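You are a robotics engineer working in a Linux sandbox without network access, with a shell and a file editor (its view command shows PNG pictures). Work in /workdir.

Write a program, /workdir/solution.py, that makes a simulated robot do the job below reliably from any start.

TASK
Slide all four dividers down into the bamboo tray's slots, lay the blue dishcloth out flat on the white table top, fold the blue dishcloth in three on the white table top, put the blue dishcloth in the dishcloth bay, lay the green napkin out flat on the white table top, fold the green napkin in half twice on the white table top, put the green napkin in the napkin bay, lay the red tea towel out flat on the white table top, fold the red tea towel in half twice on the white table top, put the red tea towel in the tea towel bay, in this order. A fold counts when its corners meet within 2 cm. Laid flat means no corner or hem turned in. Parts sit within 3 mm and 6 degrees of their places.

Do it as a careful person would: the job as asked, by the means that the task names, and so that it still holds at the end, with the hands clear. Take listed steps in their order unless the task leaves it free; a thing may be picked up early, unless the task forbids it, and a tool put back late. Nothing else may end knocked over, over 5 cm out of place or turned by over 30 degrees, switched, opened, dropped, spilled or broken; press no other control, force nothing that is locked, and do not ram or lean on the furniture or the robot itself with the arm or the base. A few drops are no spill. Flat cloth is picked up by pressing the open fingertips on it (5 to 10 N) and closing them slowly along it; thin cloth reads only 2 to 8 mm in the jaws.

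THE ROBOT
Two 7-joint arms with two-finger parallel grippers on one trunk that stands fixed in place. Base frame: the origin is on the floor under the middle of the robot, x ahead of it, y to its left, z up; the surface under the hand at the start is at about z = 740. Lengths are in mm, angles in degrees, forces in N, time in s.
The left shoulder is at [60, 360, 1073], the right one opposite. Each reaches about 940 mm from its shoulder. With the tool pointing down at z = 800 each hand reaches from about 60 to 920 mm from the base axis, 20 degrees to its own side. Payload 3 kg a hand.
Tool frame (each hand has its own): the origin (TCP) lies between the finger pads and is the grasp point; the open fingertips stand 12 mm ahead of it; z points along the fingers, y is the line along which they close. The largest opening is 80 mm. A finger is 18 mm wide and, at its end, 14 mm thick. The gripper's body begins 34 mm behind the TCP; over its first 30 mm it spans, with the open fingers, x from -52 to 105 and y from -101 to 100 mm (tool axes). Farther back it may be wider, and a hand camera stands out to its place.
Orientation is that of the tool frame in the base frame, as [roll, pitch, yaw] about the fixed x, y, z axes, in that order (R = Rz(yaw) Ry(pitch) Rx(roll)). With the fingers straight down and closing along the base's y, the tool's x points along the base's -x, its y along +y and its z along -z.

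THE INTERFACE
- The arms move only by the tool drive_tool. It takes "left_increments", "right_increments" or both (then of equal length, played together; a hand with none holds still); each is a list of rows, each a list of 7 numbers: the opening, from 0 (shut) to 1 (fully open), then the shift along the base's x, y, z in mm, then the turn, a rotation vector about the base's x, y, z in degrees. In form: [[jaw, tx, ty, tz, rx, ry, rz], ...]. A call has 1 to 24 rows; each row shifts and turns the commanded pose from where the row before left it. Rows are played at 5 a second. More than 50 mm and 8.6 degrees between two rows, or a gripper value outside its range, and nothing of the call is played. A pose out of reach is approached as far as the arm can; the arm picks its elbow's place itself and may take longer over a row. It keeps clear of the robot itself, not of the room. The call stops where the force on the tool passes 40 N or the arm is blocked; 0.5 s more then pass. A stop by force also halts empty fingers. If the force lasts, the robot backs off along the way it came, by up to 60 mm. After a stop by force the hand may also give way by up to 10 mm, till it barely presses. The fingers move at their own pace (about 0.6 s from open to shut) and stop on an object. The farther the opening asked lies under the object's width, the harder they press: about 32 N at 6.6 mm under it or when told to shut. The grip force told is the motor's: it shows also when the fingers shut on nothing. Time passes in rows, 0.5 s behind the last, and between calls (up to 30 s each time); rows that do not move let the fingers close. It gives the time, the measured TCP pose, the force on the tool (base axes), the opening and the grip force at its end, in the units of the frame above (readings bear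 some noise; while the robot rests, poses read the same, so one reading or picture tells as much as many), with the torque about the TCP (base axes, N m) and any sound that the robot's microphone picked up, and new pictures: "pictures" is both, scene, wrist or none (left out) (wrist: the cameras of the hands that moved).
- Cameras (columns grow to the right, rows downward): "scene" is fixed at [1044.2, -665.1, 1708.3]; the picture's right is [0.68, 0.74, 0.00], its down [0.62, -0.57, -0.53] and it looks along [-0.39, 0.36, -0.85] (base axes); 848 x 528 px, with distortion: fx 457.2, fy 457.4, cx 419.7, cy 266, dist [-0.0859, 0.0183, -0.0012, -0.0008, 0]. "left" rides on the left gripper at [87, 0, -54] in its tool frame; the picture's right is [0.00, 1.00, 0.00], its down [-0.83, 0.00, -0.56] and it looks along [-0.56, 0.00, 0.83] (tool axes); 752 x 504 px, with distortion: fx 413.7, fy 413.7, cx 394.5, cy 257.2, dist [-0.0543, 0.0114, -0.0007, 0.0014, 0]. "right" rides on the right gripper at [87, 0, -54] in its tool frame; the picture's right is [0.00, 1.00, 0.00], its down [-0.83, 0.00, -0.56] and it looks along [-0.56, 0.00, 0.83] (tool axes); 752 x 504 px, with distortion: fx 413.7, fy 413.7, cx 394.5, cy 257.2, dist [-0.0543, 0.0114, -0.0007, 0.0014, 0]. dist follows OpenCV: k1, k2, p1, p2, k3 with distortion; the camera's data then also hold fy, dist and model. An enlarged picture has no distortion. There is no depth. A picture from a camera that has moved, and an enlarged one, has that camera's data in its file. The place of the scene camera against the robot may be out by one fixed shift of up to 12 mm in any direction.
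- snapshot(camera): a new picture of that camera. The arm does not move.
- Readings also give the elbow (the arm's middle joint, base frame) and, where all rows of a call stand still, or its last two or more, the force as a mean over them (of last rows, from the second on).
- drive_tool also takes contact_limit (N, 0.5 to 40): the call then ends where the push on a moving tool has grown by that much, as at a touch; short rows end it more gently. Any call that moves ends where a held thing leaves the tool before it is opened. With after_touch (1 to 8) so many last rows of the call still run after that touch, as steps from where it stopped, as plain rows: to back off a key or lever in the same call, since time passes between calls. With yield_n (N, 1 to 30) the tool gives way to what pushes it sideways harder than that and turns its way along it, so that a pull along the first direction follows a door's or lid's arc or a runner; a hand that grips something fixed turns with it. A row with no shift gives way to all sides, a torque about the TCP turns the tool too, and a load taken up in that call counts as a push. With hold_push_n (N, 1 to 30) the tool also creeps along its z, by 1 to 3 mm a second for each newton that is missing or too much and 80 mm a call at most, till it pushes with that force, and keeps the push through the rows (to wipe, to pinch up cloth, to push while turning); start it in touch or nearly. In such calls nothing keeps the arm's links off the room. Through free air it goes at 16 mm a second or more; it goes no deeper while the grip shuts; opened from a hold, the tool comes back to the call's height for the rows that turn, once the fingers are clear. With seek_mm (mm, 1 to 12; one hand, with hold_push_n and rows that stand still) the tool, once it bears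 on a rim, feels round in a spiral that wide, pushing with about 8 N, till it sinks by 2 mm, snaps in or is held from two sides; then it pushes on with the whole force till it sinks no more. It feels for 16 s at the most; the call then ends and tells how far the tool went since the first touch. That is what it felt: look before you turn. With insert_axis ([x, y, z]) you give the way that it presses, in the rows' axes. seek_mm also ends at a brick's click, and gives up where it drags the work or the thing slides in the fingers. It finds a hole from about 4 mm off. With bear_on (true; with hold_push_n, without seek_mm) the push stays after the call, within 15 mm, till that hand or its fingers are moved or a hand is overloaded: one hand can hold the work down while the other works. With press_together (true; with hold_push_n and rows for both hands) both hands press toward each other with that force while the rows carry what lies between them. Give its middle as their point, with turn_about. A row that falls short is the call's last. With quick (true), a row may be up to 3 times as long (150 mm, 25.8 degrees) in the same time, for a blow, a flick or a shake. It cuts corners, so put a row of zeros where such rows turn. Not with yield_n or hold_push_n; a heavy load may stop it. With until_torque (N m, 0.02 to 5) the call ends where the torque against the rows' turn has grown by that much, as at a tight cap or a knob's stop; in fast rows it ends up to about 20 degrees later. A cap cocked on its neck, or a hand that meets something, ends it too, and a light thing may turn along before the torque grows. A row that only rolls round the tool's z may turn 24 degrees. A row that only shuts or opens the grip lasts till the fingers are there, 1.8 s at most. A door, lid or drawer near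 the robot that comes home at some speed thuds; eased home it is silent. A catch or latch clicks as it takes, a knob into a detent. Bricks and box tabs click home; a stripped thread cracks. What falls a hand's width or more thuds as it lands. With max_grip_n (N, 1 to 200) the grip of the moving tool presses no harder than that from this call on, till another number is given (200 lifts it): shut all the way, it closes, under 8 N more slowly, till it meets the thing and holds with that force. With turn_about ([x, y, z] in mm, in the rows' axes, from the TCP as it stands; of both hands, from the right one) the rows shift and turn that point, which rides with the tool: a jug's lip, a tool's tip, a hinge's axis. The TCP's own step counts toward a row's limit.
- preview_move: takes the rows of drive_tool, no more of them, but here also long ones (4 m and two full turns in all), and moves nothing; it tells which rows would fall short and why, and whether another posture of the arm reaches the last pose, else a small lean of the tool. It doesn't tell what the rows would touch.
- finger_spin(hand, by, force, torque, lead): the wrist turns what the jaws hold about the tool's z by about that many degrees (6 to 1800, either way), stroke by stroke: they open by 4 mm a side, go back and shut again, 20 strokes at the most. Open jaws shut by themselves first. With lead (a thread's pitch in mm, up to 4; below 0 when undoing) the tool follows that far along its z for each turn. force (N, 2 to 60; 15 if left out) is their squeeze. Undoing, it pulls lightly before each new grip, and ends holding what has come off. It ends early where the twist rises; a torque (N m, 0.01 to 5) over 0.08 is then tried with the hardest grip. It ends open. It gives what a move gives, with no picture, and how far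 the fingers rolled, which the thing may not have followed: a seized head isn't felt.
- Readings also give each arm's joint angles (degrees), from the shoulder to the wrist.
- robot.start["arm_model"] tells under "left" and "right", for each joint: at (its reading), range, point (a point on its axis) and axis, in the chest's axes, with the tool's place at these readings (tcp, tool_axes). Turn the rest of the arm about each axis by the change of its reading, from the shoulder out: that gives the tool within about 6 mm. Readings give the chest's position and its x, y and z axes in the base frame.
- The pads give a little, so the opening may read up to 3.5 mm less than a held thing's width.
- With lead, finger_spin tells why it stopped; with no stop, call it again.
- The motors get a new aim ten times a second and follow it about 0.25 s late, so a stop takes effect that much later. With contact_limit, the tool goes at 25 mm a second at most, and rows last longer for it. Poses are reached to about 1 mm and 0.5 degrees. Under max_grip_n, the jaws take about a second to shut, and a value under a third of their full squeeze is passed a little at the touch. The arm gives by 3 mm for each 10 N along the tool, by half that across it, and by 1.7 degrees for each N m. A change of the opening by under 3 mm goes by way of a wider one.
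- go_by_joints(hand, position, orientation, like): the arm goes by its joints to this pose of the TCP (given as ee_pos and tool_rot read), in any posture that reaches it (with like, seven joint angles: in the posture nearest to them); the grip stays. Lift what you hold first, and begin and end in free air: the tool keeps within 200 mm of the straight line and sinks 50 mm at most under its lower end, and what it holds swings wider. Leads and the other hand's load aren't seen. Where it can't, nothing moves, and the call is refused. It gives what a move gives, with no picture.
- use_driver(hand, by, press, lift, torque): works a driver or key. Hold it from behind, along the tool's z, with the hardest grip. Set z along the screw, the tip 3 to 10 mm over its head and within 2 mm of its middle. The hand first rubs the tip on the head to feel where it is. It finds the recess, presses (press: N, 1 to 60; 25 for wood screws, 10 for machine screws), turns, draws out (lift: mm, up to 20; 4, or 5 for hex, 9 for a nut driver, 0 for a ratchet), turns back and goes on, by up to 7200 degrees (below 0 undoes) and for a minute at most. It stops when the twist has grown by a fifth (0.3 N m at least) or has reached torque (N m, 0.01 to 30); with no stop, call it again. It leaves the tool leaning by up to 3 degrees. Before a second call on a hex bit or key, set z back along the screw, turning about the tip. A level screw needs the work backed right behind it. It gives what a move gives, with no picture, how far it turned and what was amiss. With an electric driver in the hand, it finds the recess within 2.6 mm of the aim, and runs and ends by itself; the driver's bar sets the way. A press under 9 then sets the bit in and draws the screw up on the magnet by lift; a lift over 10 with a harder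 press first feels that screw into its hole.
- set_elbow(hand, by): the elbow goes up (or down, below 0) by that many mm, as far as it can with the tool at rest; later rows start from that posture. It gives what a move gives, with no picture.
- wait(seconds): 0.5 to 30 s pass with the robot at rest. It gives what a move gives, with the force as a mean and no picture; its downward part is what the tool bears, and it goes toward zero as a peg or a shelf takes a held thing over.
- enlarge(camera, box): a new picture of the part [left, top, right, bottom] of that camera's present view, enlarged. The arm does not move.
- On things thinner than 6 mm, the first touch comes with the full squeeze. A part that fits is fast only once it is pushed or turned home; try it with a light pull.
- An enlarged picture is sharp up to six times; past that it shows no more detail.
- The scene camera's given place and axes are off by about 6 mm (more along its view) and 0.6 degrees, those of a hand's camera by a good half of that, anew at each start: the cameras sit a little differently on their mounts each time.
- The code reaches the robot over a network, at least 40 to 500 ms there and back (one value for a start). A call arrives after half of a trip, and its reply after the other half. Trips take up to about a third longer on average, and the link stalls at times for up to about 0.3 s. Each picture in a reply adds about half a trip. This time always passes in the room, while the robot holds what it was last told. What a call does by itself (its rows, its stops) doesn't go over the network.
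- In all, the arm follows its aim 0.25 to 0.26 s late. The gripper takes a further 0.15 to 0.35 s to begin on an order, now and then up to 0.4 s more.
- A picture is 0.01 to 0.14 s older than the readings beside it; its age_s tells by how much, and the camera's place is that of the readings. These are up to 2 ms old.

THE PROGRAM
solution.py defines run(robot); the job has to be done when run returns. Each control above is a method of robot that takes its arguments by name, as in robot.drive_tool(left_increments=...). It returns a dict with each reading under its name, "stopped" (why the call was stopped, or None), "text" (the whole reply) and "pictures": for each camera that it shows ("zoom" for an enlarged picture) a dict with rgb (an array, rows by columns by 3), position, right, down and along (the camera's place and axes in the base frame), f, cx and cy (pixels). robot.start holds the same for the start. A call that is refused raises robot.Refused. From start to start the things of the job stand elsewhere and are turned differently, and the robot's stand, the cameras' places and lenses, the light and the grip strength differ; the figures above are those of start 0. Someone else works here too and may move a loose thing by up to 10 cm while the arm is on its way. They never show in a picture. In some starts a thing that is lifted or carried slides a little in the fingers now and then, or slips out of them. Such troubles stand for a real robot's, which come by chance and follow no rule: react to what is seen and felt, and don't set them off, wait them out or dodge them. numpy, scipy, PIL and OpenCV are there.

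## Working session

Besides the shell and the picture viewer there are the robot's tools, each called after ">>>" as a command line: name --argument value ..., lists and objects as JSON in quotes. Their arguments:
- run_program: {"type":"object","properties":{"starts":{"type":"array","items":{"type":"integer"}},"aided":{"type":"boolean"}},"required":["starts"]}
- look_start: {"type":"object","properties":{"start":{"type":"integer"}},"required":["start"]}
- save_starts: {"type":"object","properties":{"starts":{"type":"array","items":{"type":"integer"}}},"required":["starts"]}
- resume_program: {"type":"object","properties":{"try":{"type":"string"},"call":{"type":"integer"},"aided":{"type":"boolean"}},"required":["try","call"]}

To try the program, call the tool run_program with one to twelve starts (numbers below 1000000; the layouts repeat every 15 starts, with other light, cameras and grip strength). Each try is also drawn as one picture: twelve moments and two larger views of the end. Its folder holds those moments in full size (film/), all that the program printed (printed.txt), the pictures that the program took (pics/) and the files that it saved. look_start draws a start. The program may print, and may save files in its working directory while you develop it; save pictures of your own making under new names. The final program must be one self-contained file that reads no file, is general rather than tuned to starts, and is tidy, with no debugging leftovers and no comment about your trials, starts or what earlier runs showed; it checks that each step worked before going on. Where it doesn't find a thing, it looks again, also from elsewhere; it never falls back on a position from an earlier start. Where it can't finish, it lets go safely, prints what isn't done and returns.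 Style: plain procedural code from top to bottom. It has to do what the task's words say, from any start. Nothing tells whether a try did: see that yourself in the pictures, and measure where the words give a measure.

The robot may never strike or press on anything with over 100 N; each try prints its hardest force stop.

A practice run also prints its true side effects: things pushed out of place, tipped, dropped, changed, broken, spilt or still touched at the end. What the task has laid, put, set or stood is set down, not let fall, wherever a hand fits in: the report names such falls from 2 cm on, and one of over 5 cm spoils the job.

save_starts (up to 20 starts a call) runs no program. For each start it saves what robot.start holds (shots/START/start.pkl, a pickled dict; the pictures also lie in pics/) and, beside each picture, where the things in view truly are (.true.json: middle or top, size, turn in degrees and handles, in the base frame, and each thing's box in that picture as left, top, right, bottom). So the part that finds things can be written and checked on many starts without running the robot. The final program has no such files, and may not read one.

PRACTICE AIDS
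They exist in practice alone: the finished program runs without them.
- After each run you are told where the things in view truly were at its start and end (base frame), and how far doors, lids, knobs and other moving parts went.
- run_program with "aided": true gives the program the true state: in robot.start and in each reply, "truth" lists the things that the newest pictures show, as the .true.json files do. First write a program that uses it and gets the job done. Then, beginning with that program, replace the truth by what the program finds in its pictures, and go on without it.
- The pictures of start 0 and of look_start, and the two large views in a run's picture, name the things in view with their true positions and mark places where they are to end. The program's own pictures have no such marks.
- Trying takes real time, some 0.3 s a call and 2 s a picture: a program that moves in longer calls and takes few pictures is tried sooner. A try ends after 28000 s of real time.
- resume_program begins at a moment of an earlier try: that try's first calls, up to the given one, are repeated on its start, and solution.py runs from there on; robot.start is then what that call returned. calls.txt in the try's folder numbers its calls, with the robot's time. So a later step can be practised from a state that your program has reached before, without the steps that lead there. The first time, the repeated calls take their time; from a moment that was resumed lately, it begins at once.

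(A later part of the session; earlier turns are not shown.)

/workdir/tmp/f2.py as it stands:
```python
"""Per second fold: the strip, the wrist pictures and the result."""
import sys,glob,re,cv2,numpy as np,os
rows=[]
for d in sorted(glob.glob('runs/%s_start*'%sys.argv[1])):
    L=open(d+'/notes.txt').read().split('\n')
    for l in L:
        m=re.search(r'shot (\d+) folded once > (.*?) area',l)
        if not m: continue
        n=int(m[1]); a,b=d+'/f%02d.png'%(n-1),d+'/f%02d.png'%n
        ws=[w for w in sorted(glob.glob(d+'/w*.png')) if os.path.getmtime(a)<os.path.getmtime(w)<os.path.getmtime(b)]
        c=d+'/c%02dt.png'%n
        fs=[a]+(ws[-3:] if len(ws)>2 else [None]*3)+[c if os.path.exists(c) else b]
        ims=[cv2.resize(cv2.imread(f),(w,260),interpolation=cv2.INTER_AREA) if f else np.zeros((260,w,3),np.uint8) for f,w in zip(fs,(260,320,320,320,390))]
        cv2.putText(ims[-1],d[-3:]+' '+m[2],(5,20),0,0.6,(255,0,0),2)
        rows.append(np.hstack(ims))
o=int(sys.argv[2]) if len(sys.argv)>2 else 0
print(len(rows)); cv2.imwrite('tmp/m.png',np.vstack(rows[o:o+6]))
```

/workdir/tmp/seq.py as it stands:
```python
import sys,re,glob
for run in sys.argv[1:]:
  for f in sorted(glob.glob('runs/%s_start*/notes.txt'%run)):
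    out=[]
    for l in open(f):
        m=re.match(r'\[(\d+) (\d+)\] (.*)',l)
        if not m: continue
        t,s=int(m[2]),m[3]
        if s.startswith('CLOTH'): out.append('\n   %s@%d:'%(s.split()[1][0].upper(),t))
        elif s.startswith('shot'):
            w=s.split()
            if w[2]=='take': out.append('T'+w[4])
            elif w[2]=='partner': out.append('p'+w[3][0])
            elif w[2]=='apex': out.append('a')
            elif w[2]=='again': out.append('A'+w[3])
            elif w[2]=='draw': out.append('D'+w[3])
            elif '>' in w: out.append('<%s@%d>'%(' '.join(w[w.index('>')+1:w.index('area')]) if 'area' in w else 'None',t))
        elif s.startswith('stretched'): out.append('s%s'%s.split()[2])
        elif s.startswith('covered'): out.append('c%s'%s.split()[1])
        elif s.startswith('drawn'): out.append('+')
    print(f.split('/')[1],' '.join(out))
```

```bash
cd /workdir; python3 tmp/seq.py 039; grep -l Traceback runs/039*/notes.txt; python3 tmp/f2.py 039 0; cp tmp/m.png tmp/m1.png; python3 tmp/f2.py 039 6;  cp tmp/m.png tmp/m2.png; python3 tmp/f2.py 039 12
```

```text
039_start180 
   G@81: T0.27 pB pB s284 a s183 c1.0 D0.70 + <flat@204> <folded once@227> <folded once@254> <folded once@273> <crumpled@323> T0.27 pF s331 a s191 c0.43 pB s303 a s189 c1.0 D0.58 + A0.86 A0.85 s196 c1.0 D0.74 + <flat@580> <crumpled@599> A1.00 s230 c1.0 D0.77 + <flat@645> <folded once@670> <folded once@688> <folded@734>
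039_start181 
   R@105: T0.23 pF s408 a s221 c0.99 D0.83 + <flat@214> <flat@230> <folded once@264> <crumpled@314> T0.27 pF s433 a s323 c1.0 D0.73 + <flat@426> <folded once@456> <folded@514> T0.27 pF s431 a s326 c1.0 D0.72 + <flat@615> <folded once@646> <folded once@667> <crumpled@714> T0.27
039_start182 
   G@78: T0.28 pF s290 a s215 c0.82 T0.44 pB s306 a s207 c1.0 D0.72 + <flat@303> <flat@322> <folded once@350> <crumpled@398> T0.29 pF s252 pT pT s237 c0.08 pF s238 c0.0 pT s243 c0.28 pB s268
039_start183 
   R@99: T0.09 pF s221 c0.09 pT s407 a s191 c0.97 D0.70 + T0.77 s226 c0.93 D0.70 + A0.83 s228 c1.0 D0.84 + D1.00 + <flat@382> <folded once@411> <folded@457> T0.25 T0.25 pF s426 a s295 c0.99 D0.66 + A0.78 s215 c0.99 D0.79 + D1.00 + <flat@655> <folded once@681> <folded@731>
039_start184 
   G@89: T0.35 pF s306 a a s186 c1.0 D0.71 + A0.93 s227 c1.0 D0.69 + <flat@271> <folded once@297> <folded@344> T0.26 T0.26 pB s277 a s157 c1.0 D0.67 + A0.88 s233 c1.0 D0.77 + <flat@532> <folded once@557> <folded once@578> <crumpled@623> T0.16 pF s157
039_start185 
   R@106: T0.10 T0.10 pF s403 a s348 c1.0 D0.83 + <flat@255> <folded once@281> <crumpled@332> T0.27 T0.27 T0.27 pF s434 a s310 c1.0 D0.77 + <flat@493> <folded once@526> <folded@572> T0.26 pF s434 a s320 c1.0 D0.81
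039_start186 
   G@81: T0.32 pB s289 a a s181 c0.98 D0.65 + A0.88 s194 c0.89 D0.68 + A1.00 s223 c0.87 D0.69 + T1.01 s213 c1.0 D0.81 + <flat@384> <folded once@415> <folded once@433> <crumpled@478> T0.28 pB s273 a s186 c0.83 D0.63 + T0.90 s336 a a s192 c0.21
039_start187 
   R@106: T0.19 pF s431 a s219 c1.0 D0.85 + D1.01 + <flat@241> <folded once@278> <folded@332> T0.26 pF s435 a s346 c0.97 D0.80 + <flat@452> <folded once@484> <crumpled@533> T0.27 pF s435 a s323 c1.0 D0.80 + <flat@659> <folded once@690> <folded@741>
039_start188 
   G@75: T0.32 s331 a s201 c1.0 D0.74 + A0.99 s230 c1.0 D0.77 + A1.02 s199 c1.0 D0.75 + T1.02 pF s316 a s179 c1.0 D0.68 + A0.97 s233 c1.0 D0.71 + A1.02 s224 c1.0 D0.70 + T1.02 s207 c1.0 D0.75 + A1.03 s232 c1.0 D0.76 + A1.03 s227 c1.0 D0.77 + T1.01 pF s214 c0.18 pT
039_start189 
   R@101: T0.16 pF s397 a s313 c1.0 D0.76 + A0.98 s358 c1.0 D0.76 + <flat@256> <folded once@286> <folded once@307> <crumpled@349> T0.27 T0.26 pF s300 c0.61 pT s429 a s240 c0.78 D0.76 + A0.90 s234 c0.96 D0.76 + D0.93 + A1.02 s351 c1.0 D0.80 + <flat@645> <folded once@675> <folded@723>
039_start190 
   G@76: T0.37 pB pB s303 a s174 c0.99 D0.65 + A0.78 s211 c1.0 D0.76 + <flat@241> <folded once@266> <folded@306> T0.26 pF s230 c0.01 pT s229 c0.02 pF s247 pT s246 pF s234 c0.0 pT s239 c0.0 pF s230 c0.0 pT s214 c0.0 T0.22
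039_start191 
   R@141: T0.18 pF s433 a s279 pF s434 a s326 c0.27 pF s430 a s310 pF s435 a s203 c0.83 D0.60 + D0.90 + A0.86 s242 c0.98 D0.82 + D1.02 + A1.01 s353 c1.0 D0.75 + T1.04
26
26
26
```

View /workdir/tmp/m1.png

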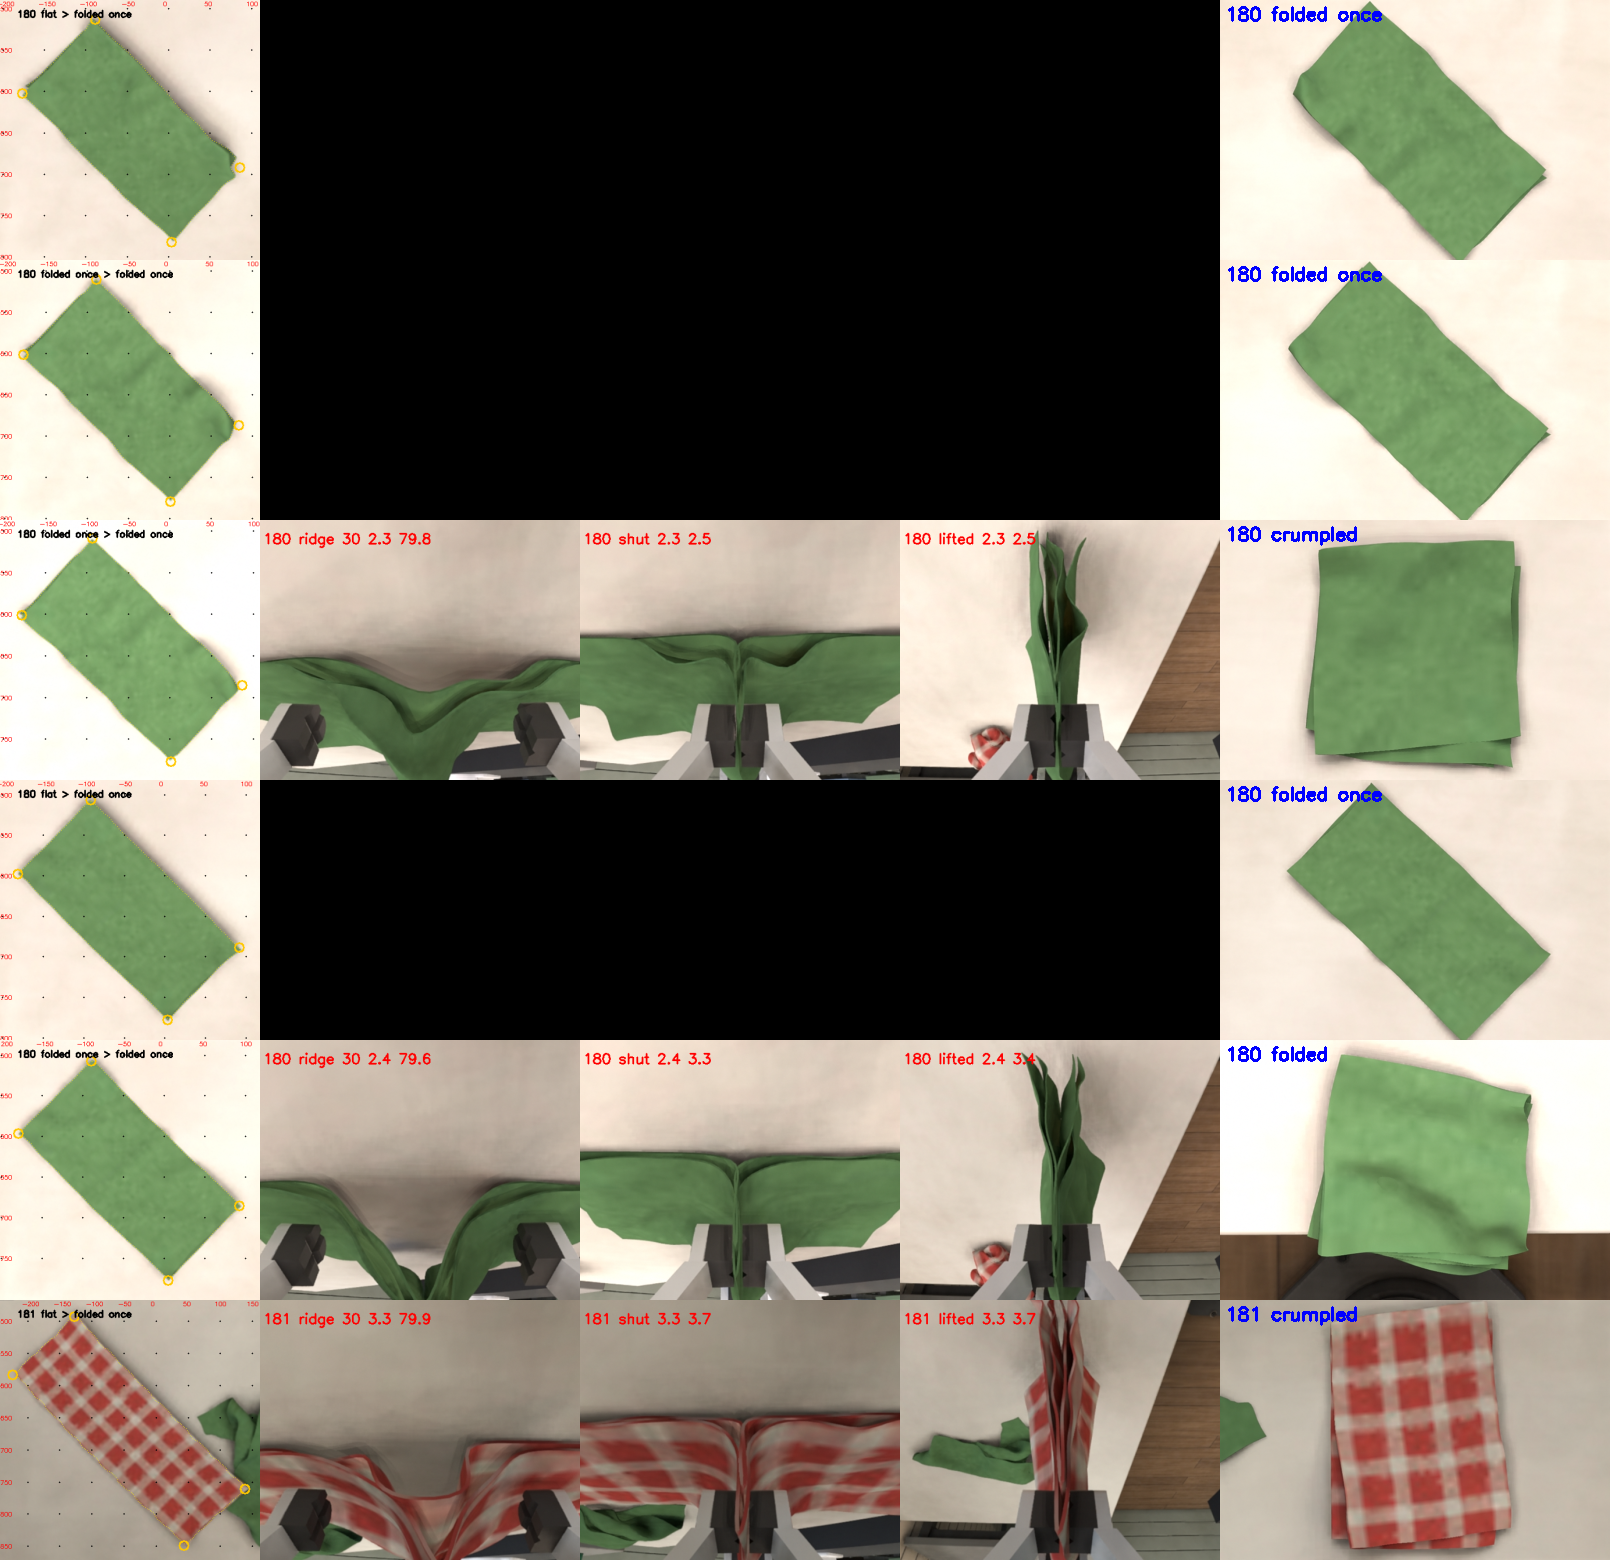

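View /workdir/tmp/m2.png

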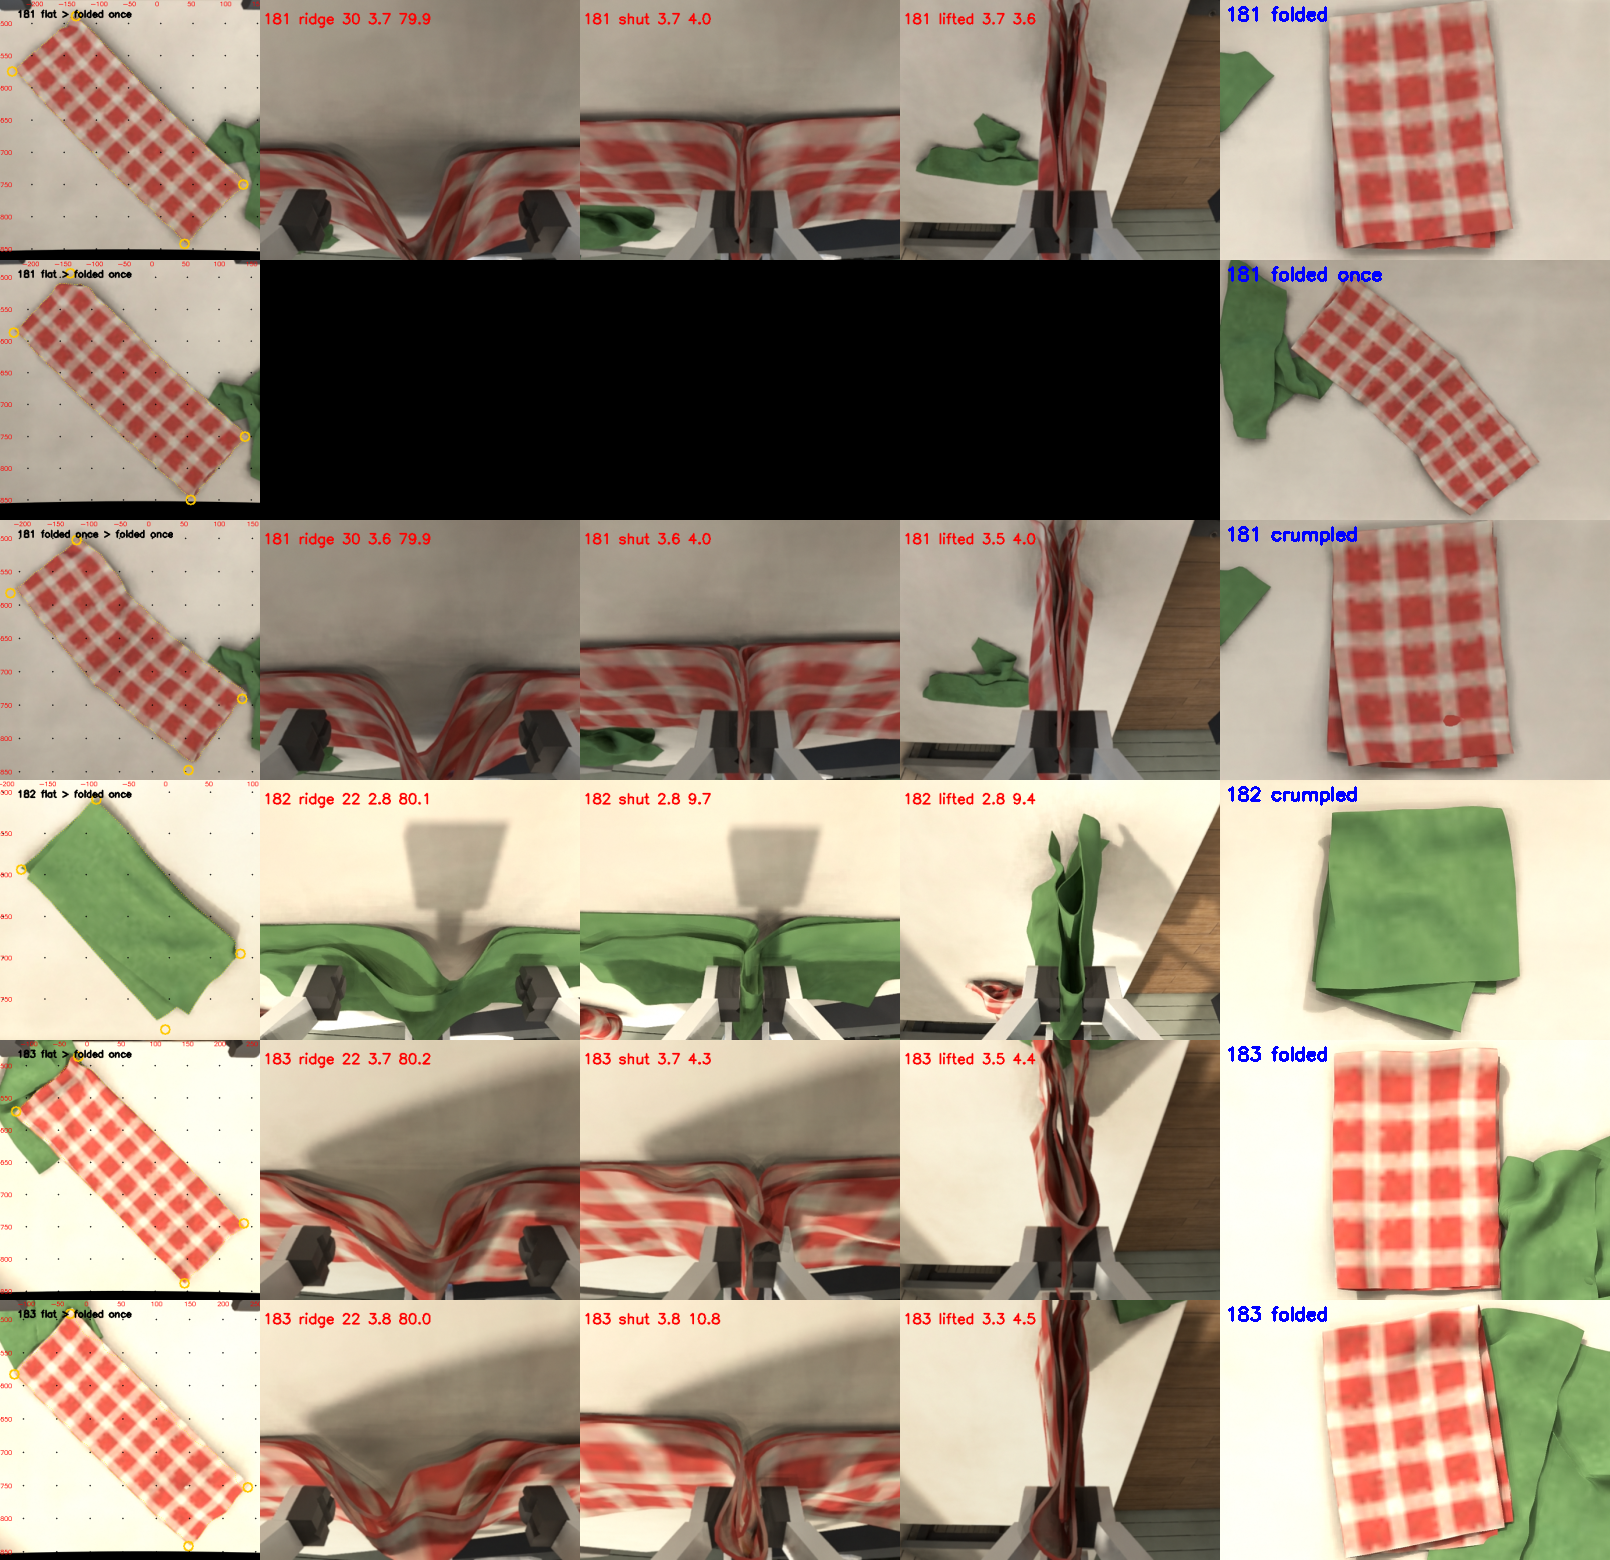

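View /workdir/tmp/m.png

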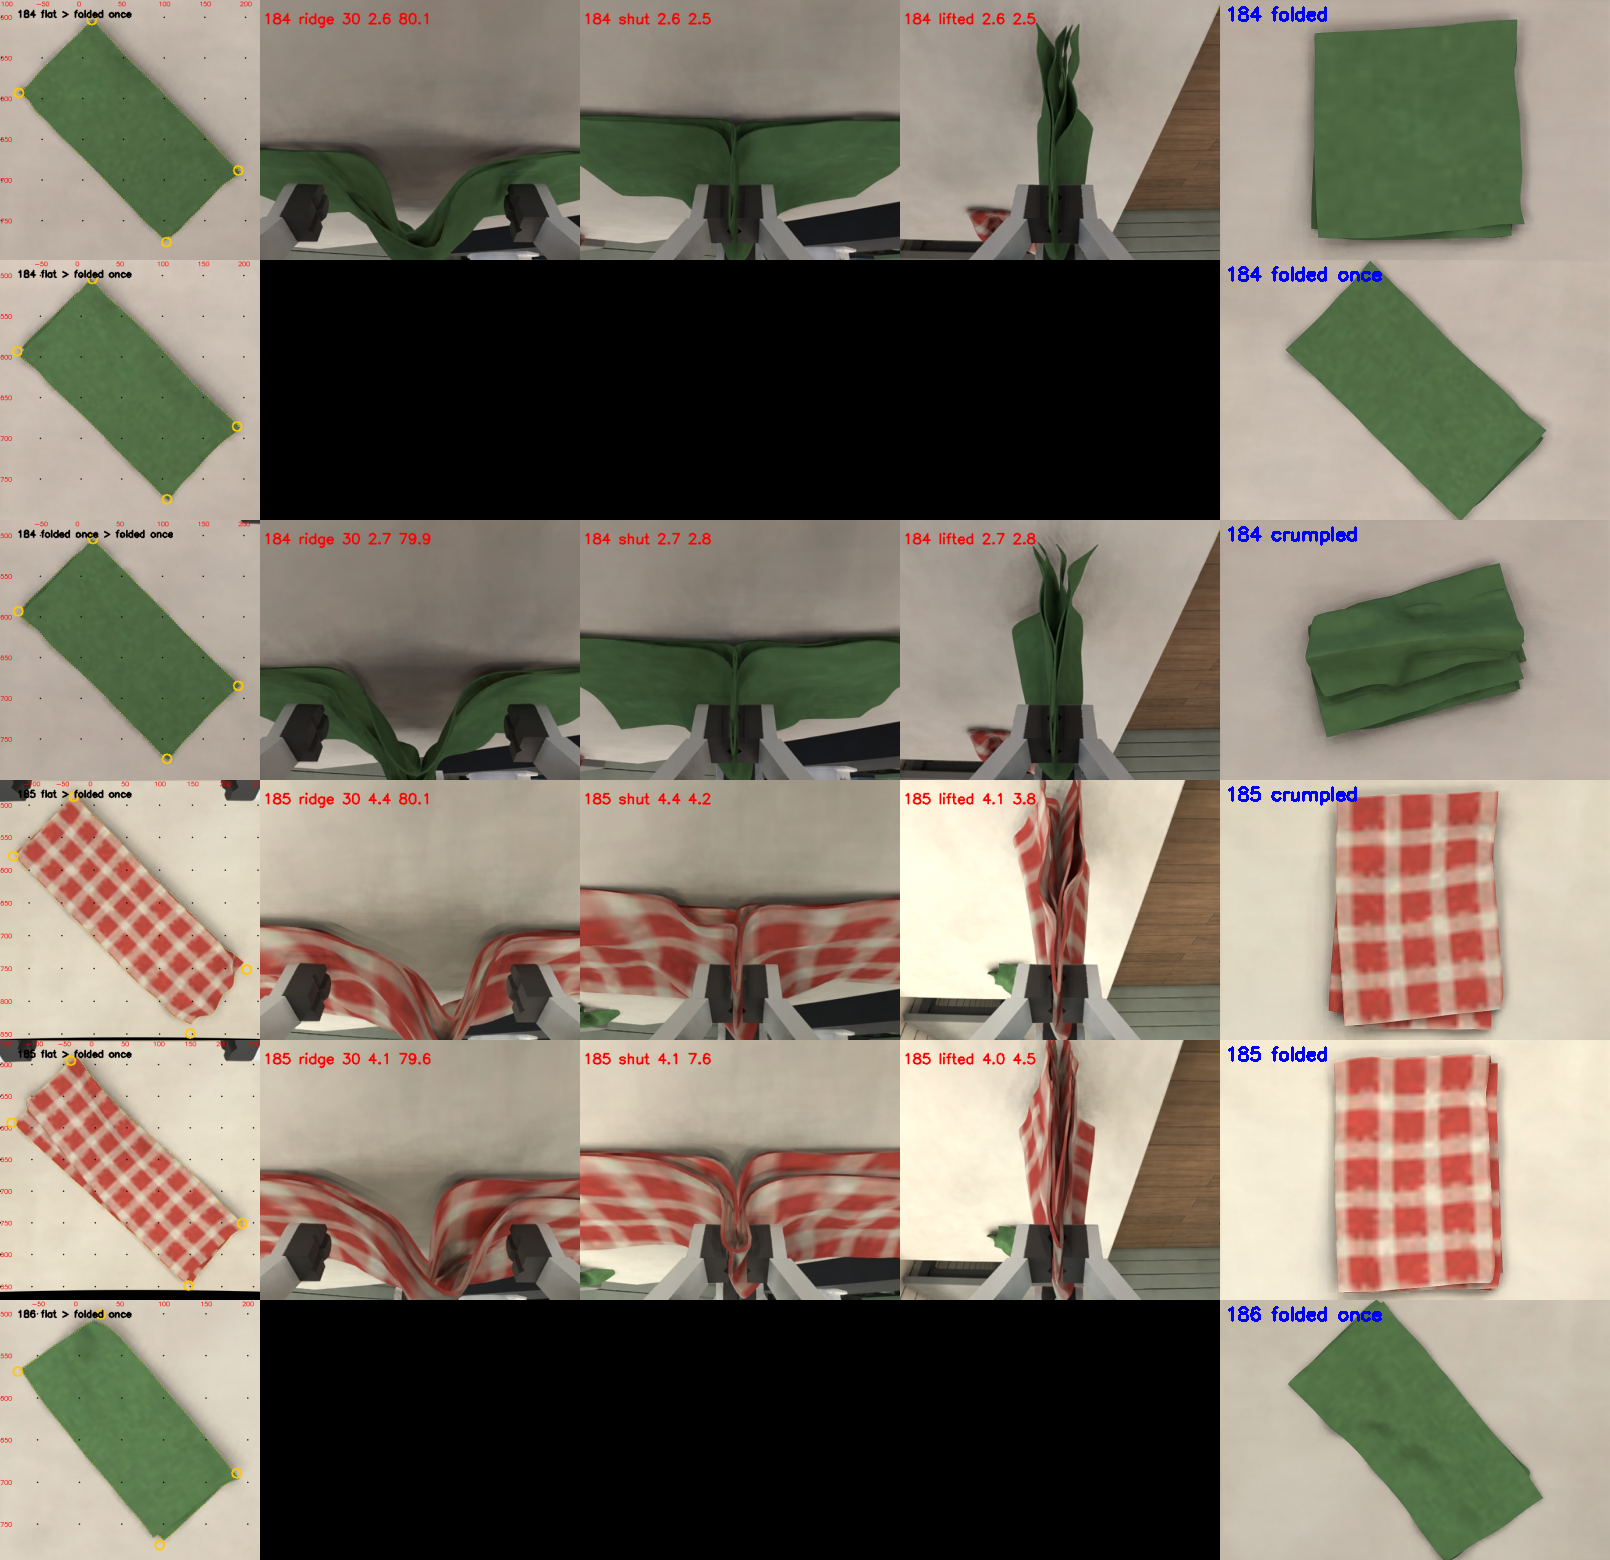

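```bash
cd /workdir; wc -l src/*.py; cat src/a_motion.py
```

```text
   192 src/a_motion.py
   124 src/b_camera.py
   240 src/c_wood.py
   385 src/d_dividers.py
   158 src/e_outline.py
   235 src/f_handling.py
   399 src/g_flatten.py
   218 src/h_folding.py
    35 src/i_run.py
  1986 total
import itertools
import math

import cv2
import numpy as np
from scipy import ndimage, optimize
from scipy.spatial.transform import Rotation

# Lengths are in mm, angles in degrees, forces in N; places are in the robot's base frame.
HANDS = ("left", "right")
DOWN = np.diag([-1.0, 1.0, -1.0])
UP = np.array([0.0, 0.0, 1.0])
SHOULDER = {"left": np.array([60.0, 360.0, 1073.0]), "right": np.array([60.0, -360.0, 1073.0])}
CAMERA_IN_TOOL = np.array([87.0, 0.0, -54.0])
CAMERA_PITCH = 34.3
FINGERTIP = 12.0
TABLE = 740.0
TIME_LIMIT = 2300.0

state = {}


# ---------------------------------------------------------------- geometry

def unit(v):
    return np.asarray(v, float) / max(np.linalg.norm(v), 1e-9)


def heading(angle):
    return np.array([math.cos(math.radians(angle)), math.sin(math.radians(angle)), 0.0])


def bearing(v):
    return math.degrees(math.atan2(v[1], v[0]))


def wrap(angle, period=360.0):
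    return (angle + period / 2) % period - period / 2


def turn(axis, angle):
    return Rotation.from_rotvec(unit(axis) * angle, degrees=True).as_matrix()


def at(p, z):
    return np.array([p[0], p[1], z], float)


def tool(yaw, lean=0.0, toward=0.0):
    """Fingers down, turned by yaw, their tips then swung by lean toward the given bearing."""
    return turn(heading(toward - 90), lean) @ turn(UP, yaw) @ DOWN


def reach_margin(hand, p, R):
    """How much farther the arm could stretch at this tool pose."""
    flange = np.asarray(p) - 207 * R[:, 2] - SHOULDER[hand]
    along = flange @ R[:, 2]
    return 700 - math.hypot(along, np.linalg.norm(flange - along * R[:, 2]) - 88)


# ---------------------------------------------------------------- motion

def position(hand):
    return np.array(state["reply"][hand + "_ee_pos"], float)


def orientation(hand):
    return Rotation.from_euler("xyz", state["reply"][hand + "_tool_rot"], degrees=True).as_matrix()


def opening(hand):
    return state["reply"][hand + "_grip_width"]


def aim(hand):
    return state["aim"][hand]


def time_left():
    return state["reply"]["time"] < TIME_LIMIT


def take_reply(reply):
    """Keep the newest readings, and hold the tracked aim of each hand close to where it really is."""
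    state["reply"] = reply
    for hand in HANDS:
        p, R, jaw = aim(hand)
        miss = position(hand) - p
        twist = Rotation.from_matrix(orientation(hand) @ R.T).as_rotvec()
        gain = 1.0 if np.linalg.norm(miss) > 2.5 or np.linalg.norm(twist) > 0.02 else 0.3
        state["aim"][hand] = (p + gain * miss, Rotation.from_rotvec(gain * twist).as_matrix() @ R, jaw)
    return reply


def way(hand, p=None, R=None, jaw=None, speed=240.0, rows=1):
    """A waypoint of one hand; what is left out stays as it is. jaw is the opening in mm."""
    return {hand: (p, R, jaw), "speed": speed, "rows": rows}


def both(*ways):
    """Waypoints of different hands, to be reached together."""
    joined = {key: value for w in ways for key, value in w.items()}
    return {**joined, "speed": min(w["speed"] for w in ways), "rows": max(w["rows"] for w in ways)}


def yaw_and_swing(hand, R):
    """An orientation as a turn about the vertical, within the wrist's range, followed by a swing of the fingers."""
    quaternion = Rotation.from_matrix(R @ DOWN).as_quat()
    middle = 40.0 if hand == "right" else -40.0
    yaw = middle + wrap(2 * bearing(quaternion[[3, 2]]) - middle)
    return np.r_[yaw, Rotation.from_matrix(R @ tool(yaw).T).as_rotvec(degrees=True)]


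def go(*ways, pictures=None, tries=3, **options):
    """Drive through the waypoints in as few calls as possible; a plain move that falls short is taken up again."""
    hands = [h for h in HANDS if any(h in w for w in ways)]
    quick = any(w["speed"] > 250 for w in ways)
    now = dict(state["aim"])
    steps = []
    for w in ways:
        legs, count = {}, w["rows"]
        for h in hands:
            goal = [now[h][i] if v is None else v for i, v in enumerate(w.get(h, (None,) * 3))]
            legs[h] = [np.r_[p, yaw_and_swing(h, R), jaw] for p, R, jaw in (now[h], goal)]
            change = legs[h][1] - legs[h][0]
            count = max(count, math.ceil(np.linalg.norm(change[:3]) * 5 / w["speed"] - 1e-6),
                        math.ceil(1.1 * np.linalg.norm(change[3:7]) / (8.0 * max(1.0, w["speed"] / 250))))
        for k in range(count):
            rows = {}
            for h, (first, last) in legs.items():
                v = first + (last - first) * (k + 1) / count
                R = Rotation.from_rotvec(v[4:7], degrees=True).as_matrix() @ tool(v[3])
                spin = Rotation.from_matrix(R @ now[h][1].T).as_rotvec(degrees=True)
                rows[h] = [float(np.clip(v[7] / 80, 0, 1)), *map(float, v[:3] - now[h][0]), *map(float, spin)]
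                now[h] = (v[:3], R, v[7])
            steps.append((rows, dict(now)))
    for first in range(0, len(steps), 24):
        part = steps[first:first + 24]
        arguments = {h + "_increments": [rows[h] for rows, _ in part] for h in hands}
        if pictures and first + 24 >= len(steps):
            arguments["pictures"] = pictures
        state["aim"] = {**state["aim"], **{h: part[-1][1][h] for h in hands}}
        reply = take_reply(state["robot"].drive_tool(**arguments, **options, **({"quick": True} if quick else {})))
        if reply["stopped"]:
            break
        misses = [max(np.linalg.norm(position(h) - aims[h][0]) for h in hands) for _, aims in part]
        if misses[-1] > 15 and tries > 1 and not options:
            note("short", np.round(misses), tries)
            rest = steps[first + int(np.argmin(misses)):]
            return go(*[both(*[way(h, *aims[h]) for h in hands]) for _, aims in rest], pictures=pictures, tries=tries - 1)
    return reply


def begin(robot):
    state.update(robot=robot, reply=robot.start, aim={}, filled=[], white={}, mount={h: np.zeros(6) for h in HANDS})
    for hand in HANDS:
        shut = robot.start[hand + "_finger_force"] > 5
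        state["aim"][hand] = (position(hand), orientation(hand), 0.0 if shut else min(opening(hand), 80.0))


def camera_pose(p, yaw, tilt=0.0):
    """The tool pose that puts a hand's camera at p, looking down; tilt swings its view toward yaw."""
    R = tool(yaw, tilt - CAMERA_PITCH, yaw)
    return np.asarray(p, float) - R @ CAMERA_IN_TOOL, R


def park(hand):
    side = 1 if hand == "left" else -1
    return way(hand, [420, 470 * side, 1050], tool(0), speed=450)


def unwind(hand):
    """Bring an arm whose shoulder has wound itself round back to its plain posture; the hand has to be in free air."""
    if abs(state["reply"][hand + "_joint angles"][2]) > 60:
        note("unwind", hand, state["reply"][hand + "_joint angles"])
        try:
            take_reply(state["robot"].go_by_joints(hand=hand, position=[630, 340 if hand == "left" else -340, 1010],
                                                   orientation=[180, 0, 180], like=[0, 10, 0, 115, 0, 55, 0]))
        except state["robot"].Refused:
            pass


def viewpoint(hand, target, height, yaw, tilts=(0, 12, 24, 34)):
    """A tool pose in reach from which the camera has the target in view, as steeply as can be."""
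    inward = unit(at(SHOULDER[hand] - at(target, 0), 0))
    for shift in range(0, 600, 20):
        for tilt in tilts:
            eye = at(target, TABLE + height) - heading(yaw) * height * math.tan(math.radians(tilt)) * 0.85
            p, R = camera_pose(eye + shift * inward, yaw, tilt)
            if reach_margin(hand, p, R) > 8:
                return p, R
    return p, R
```

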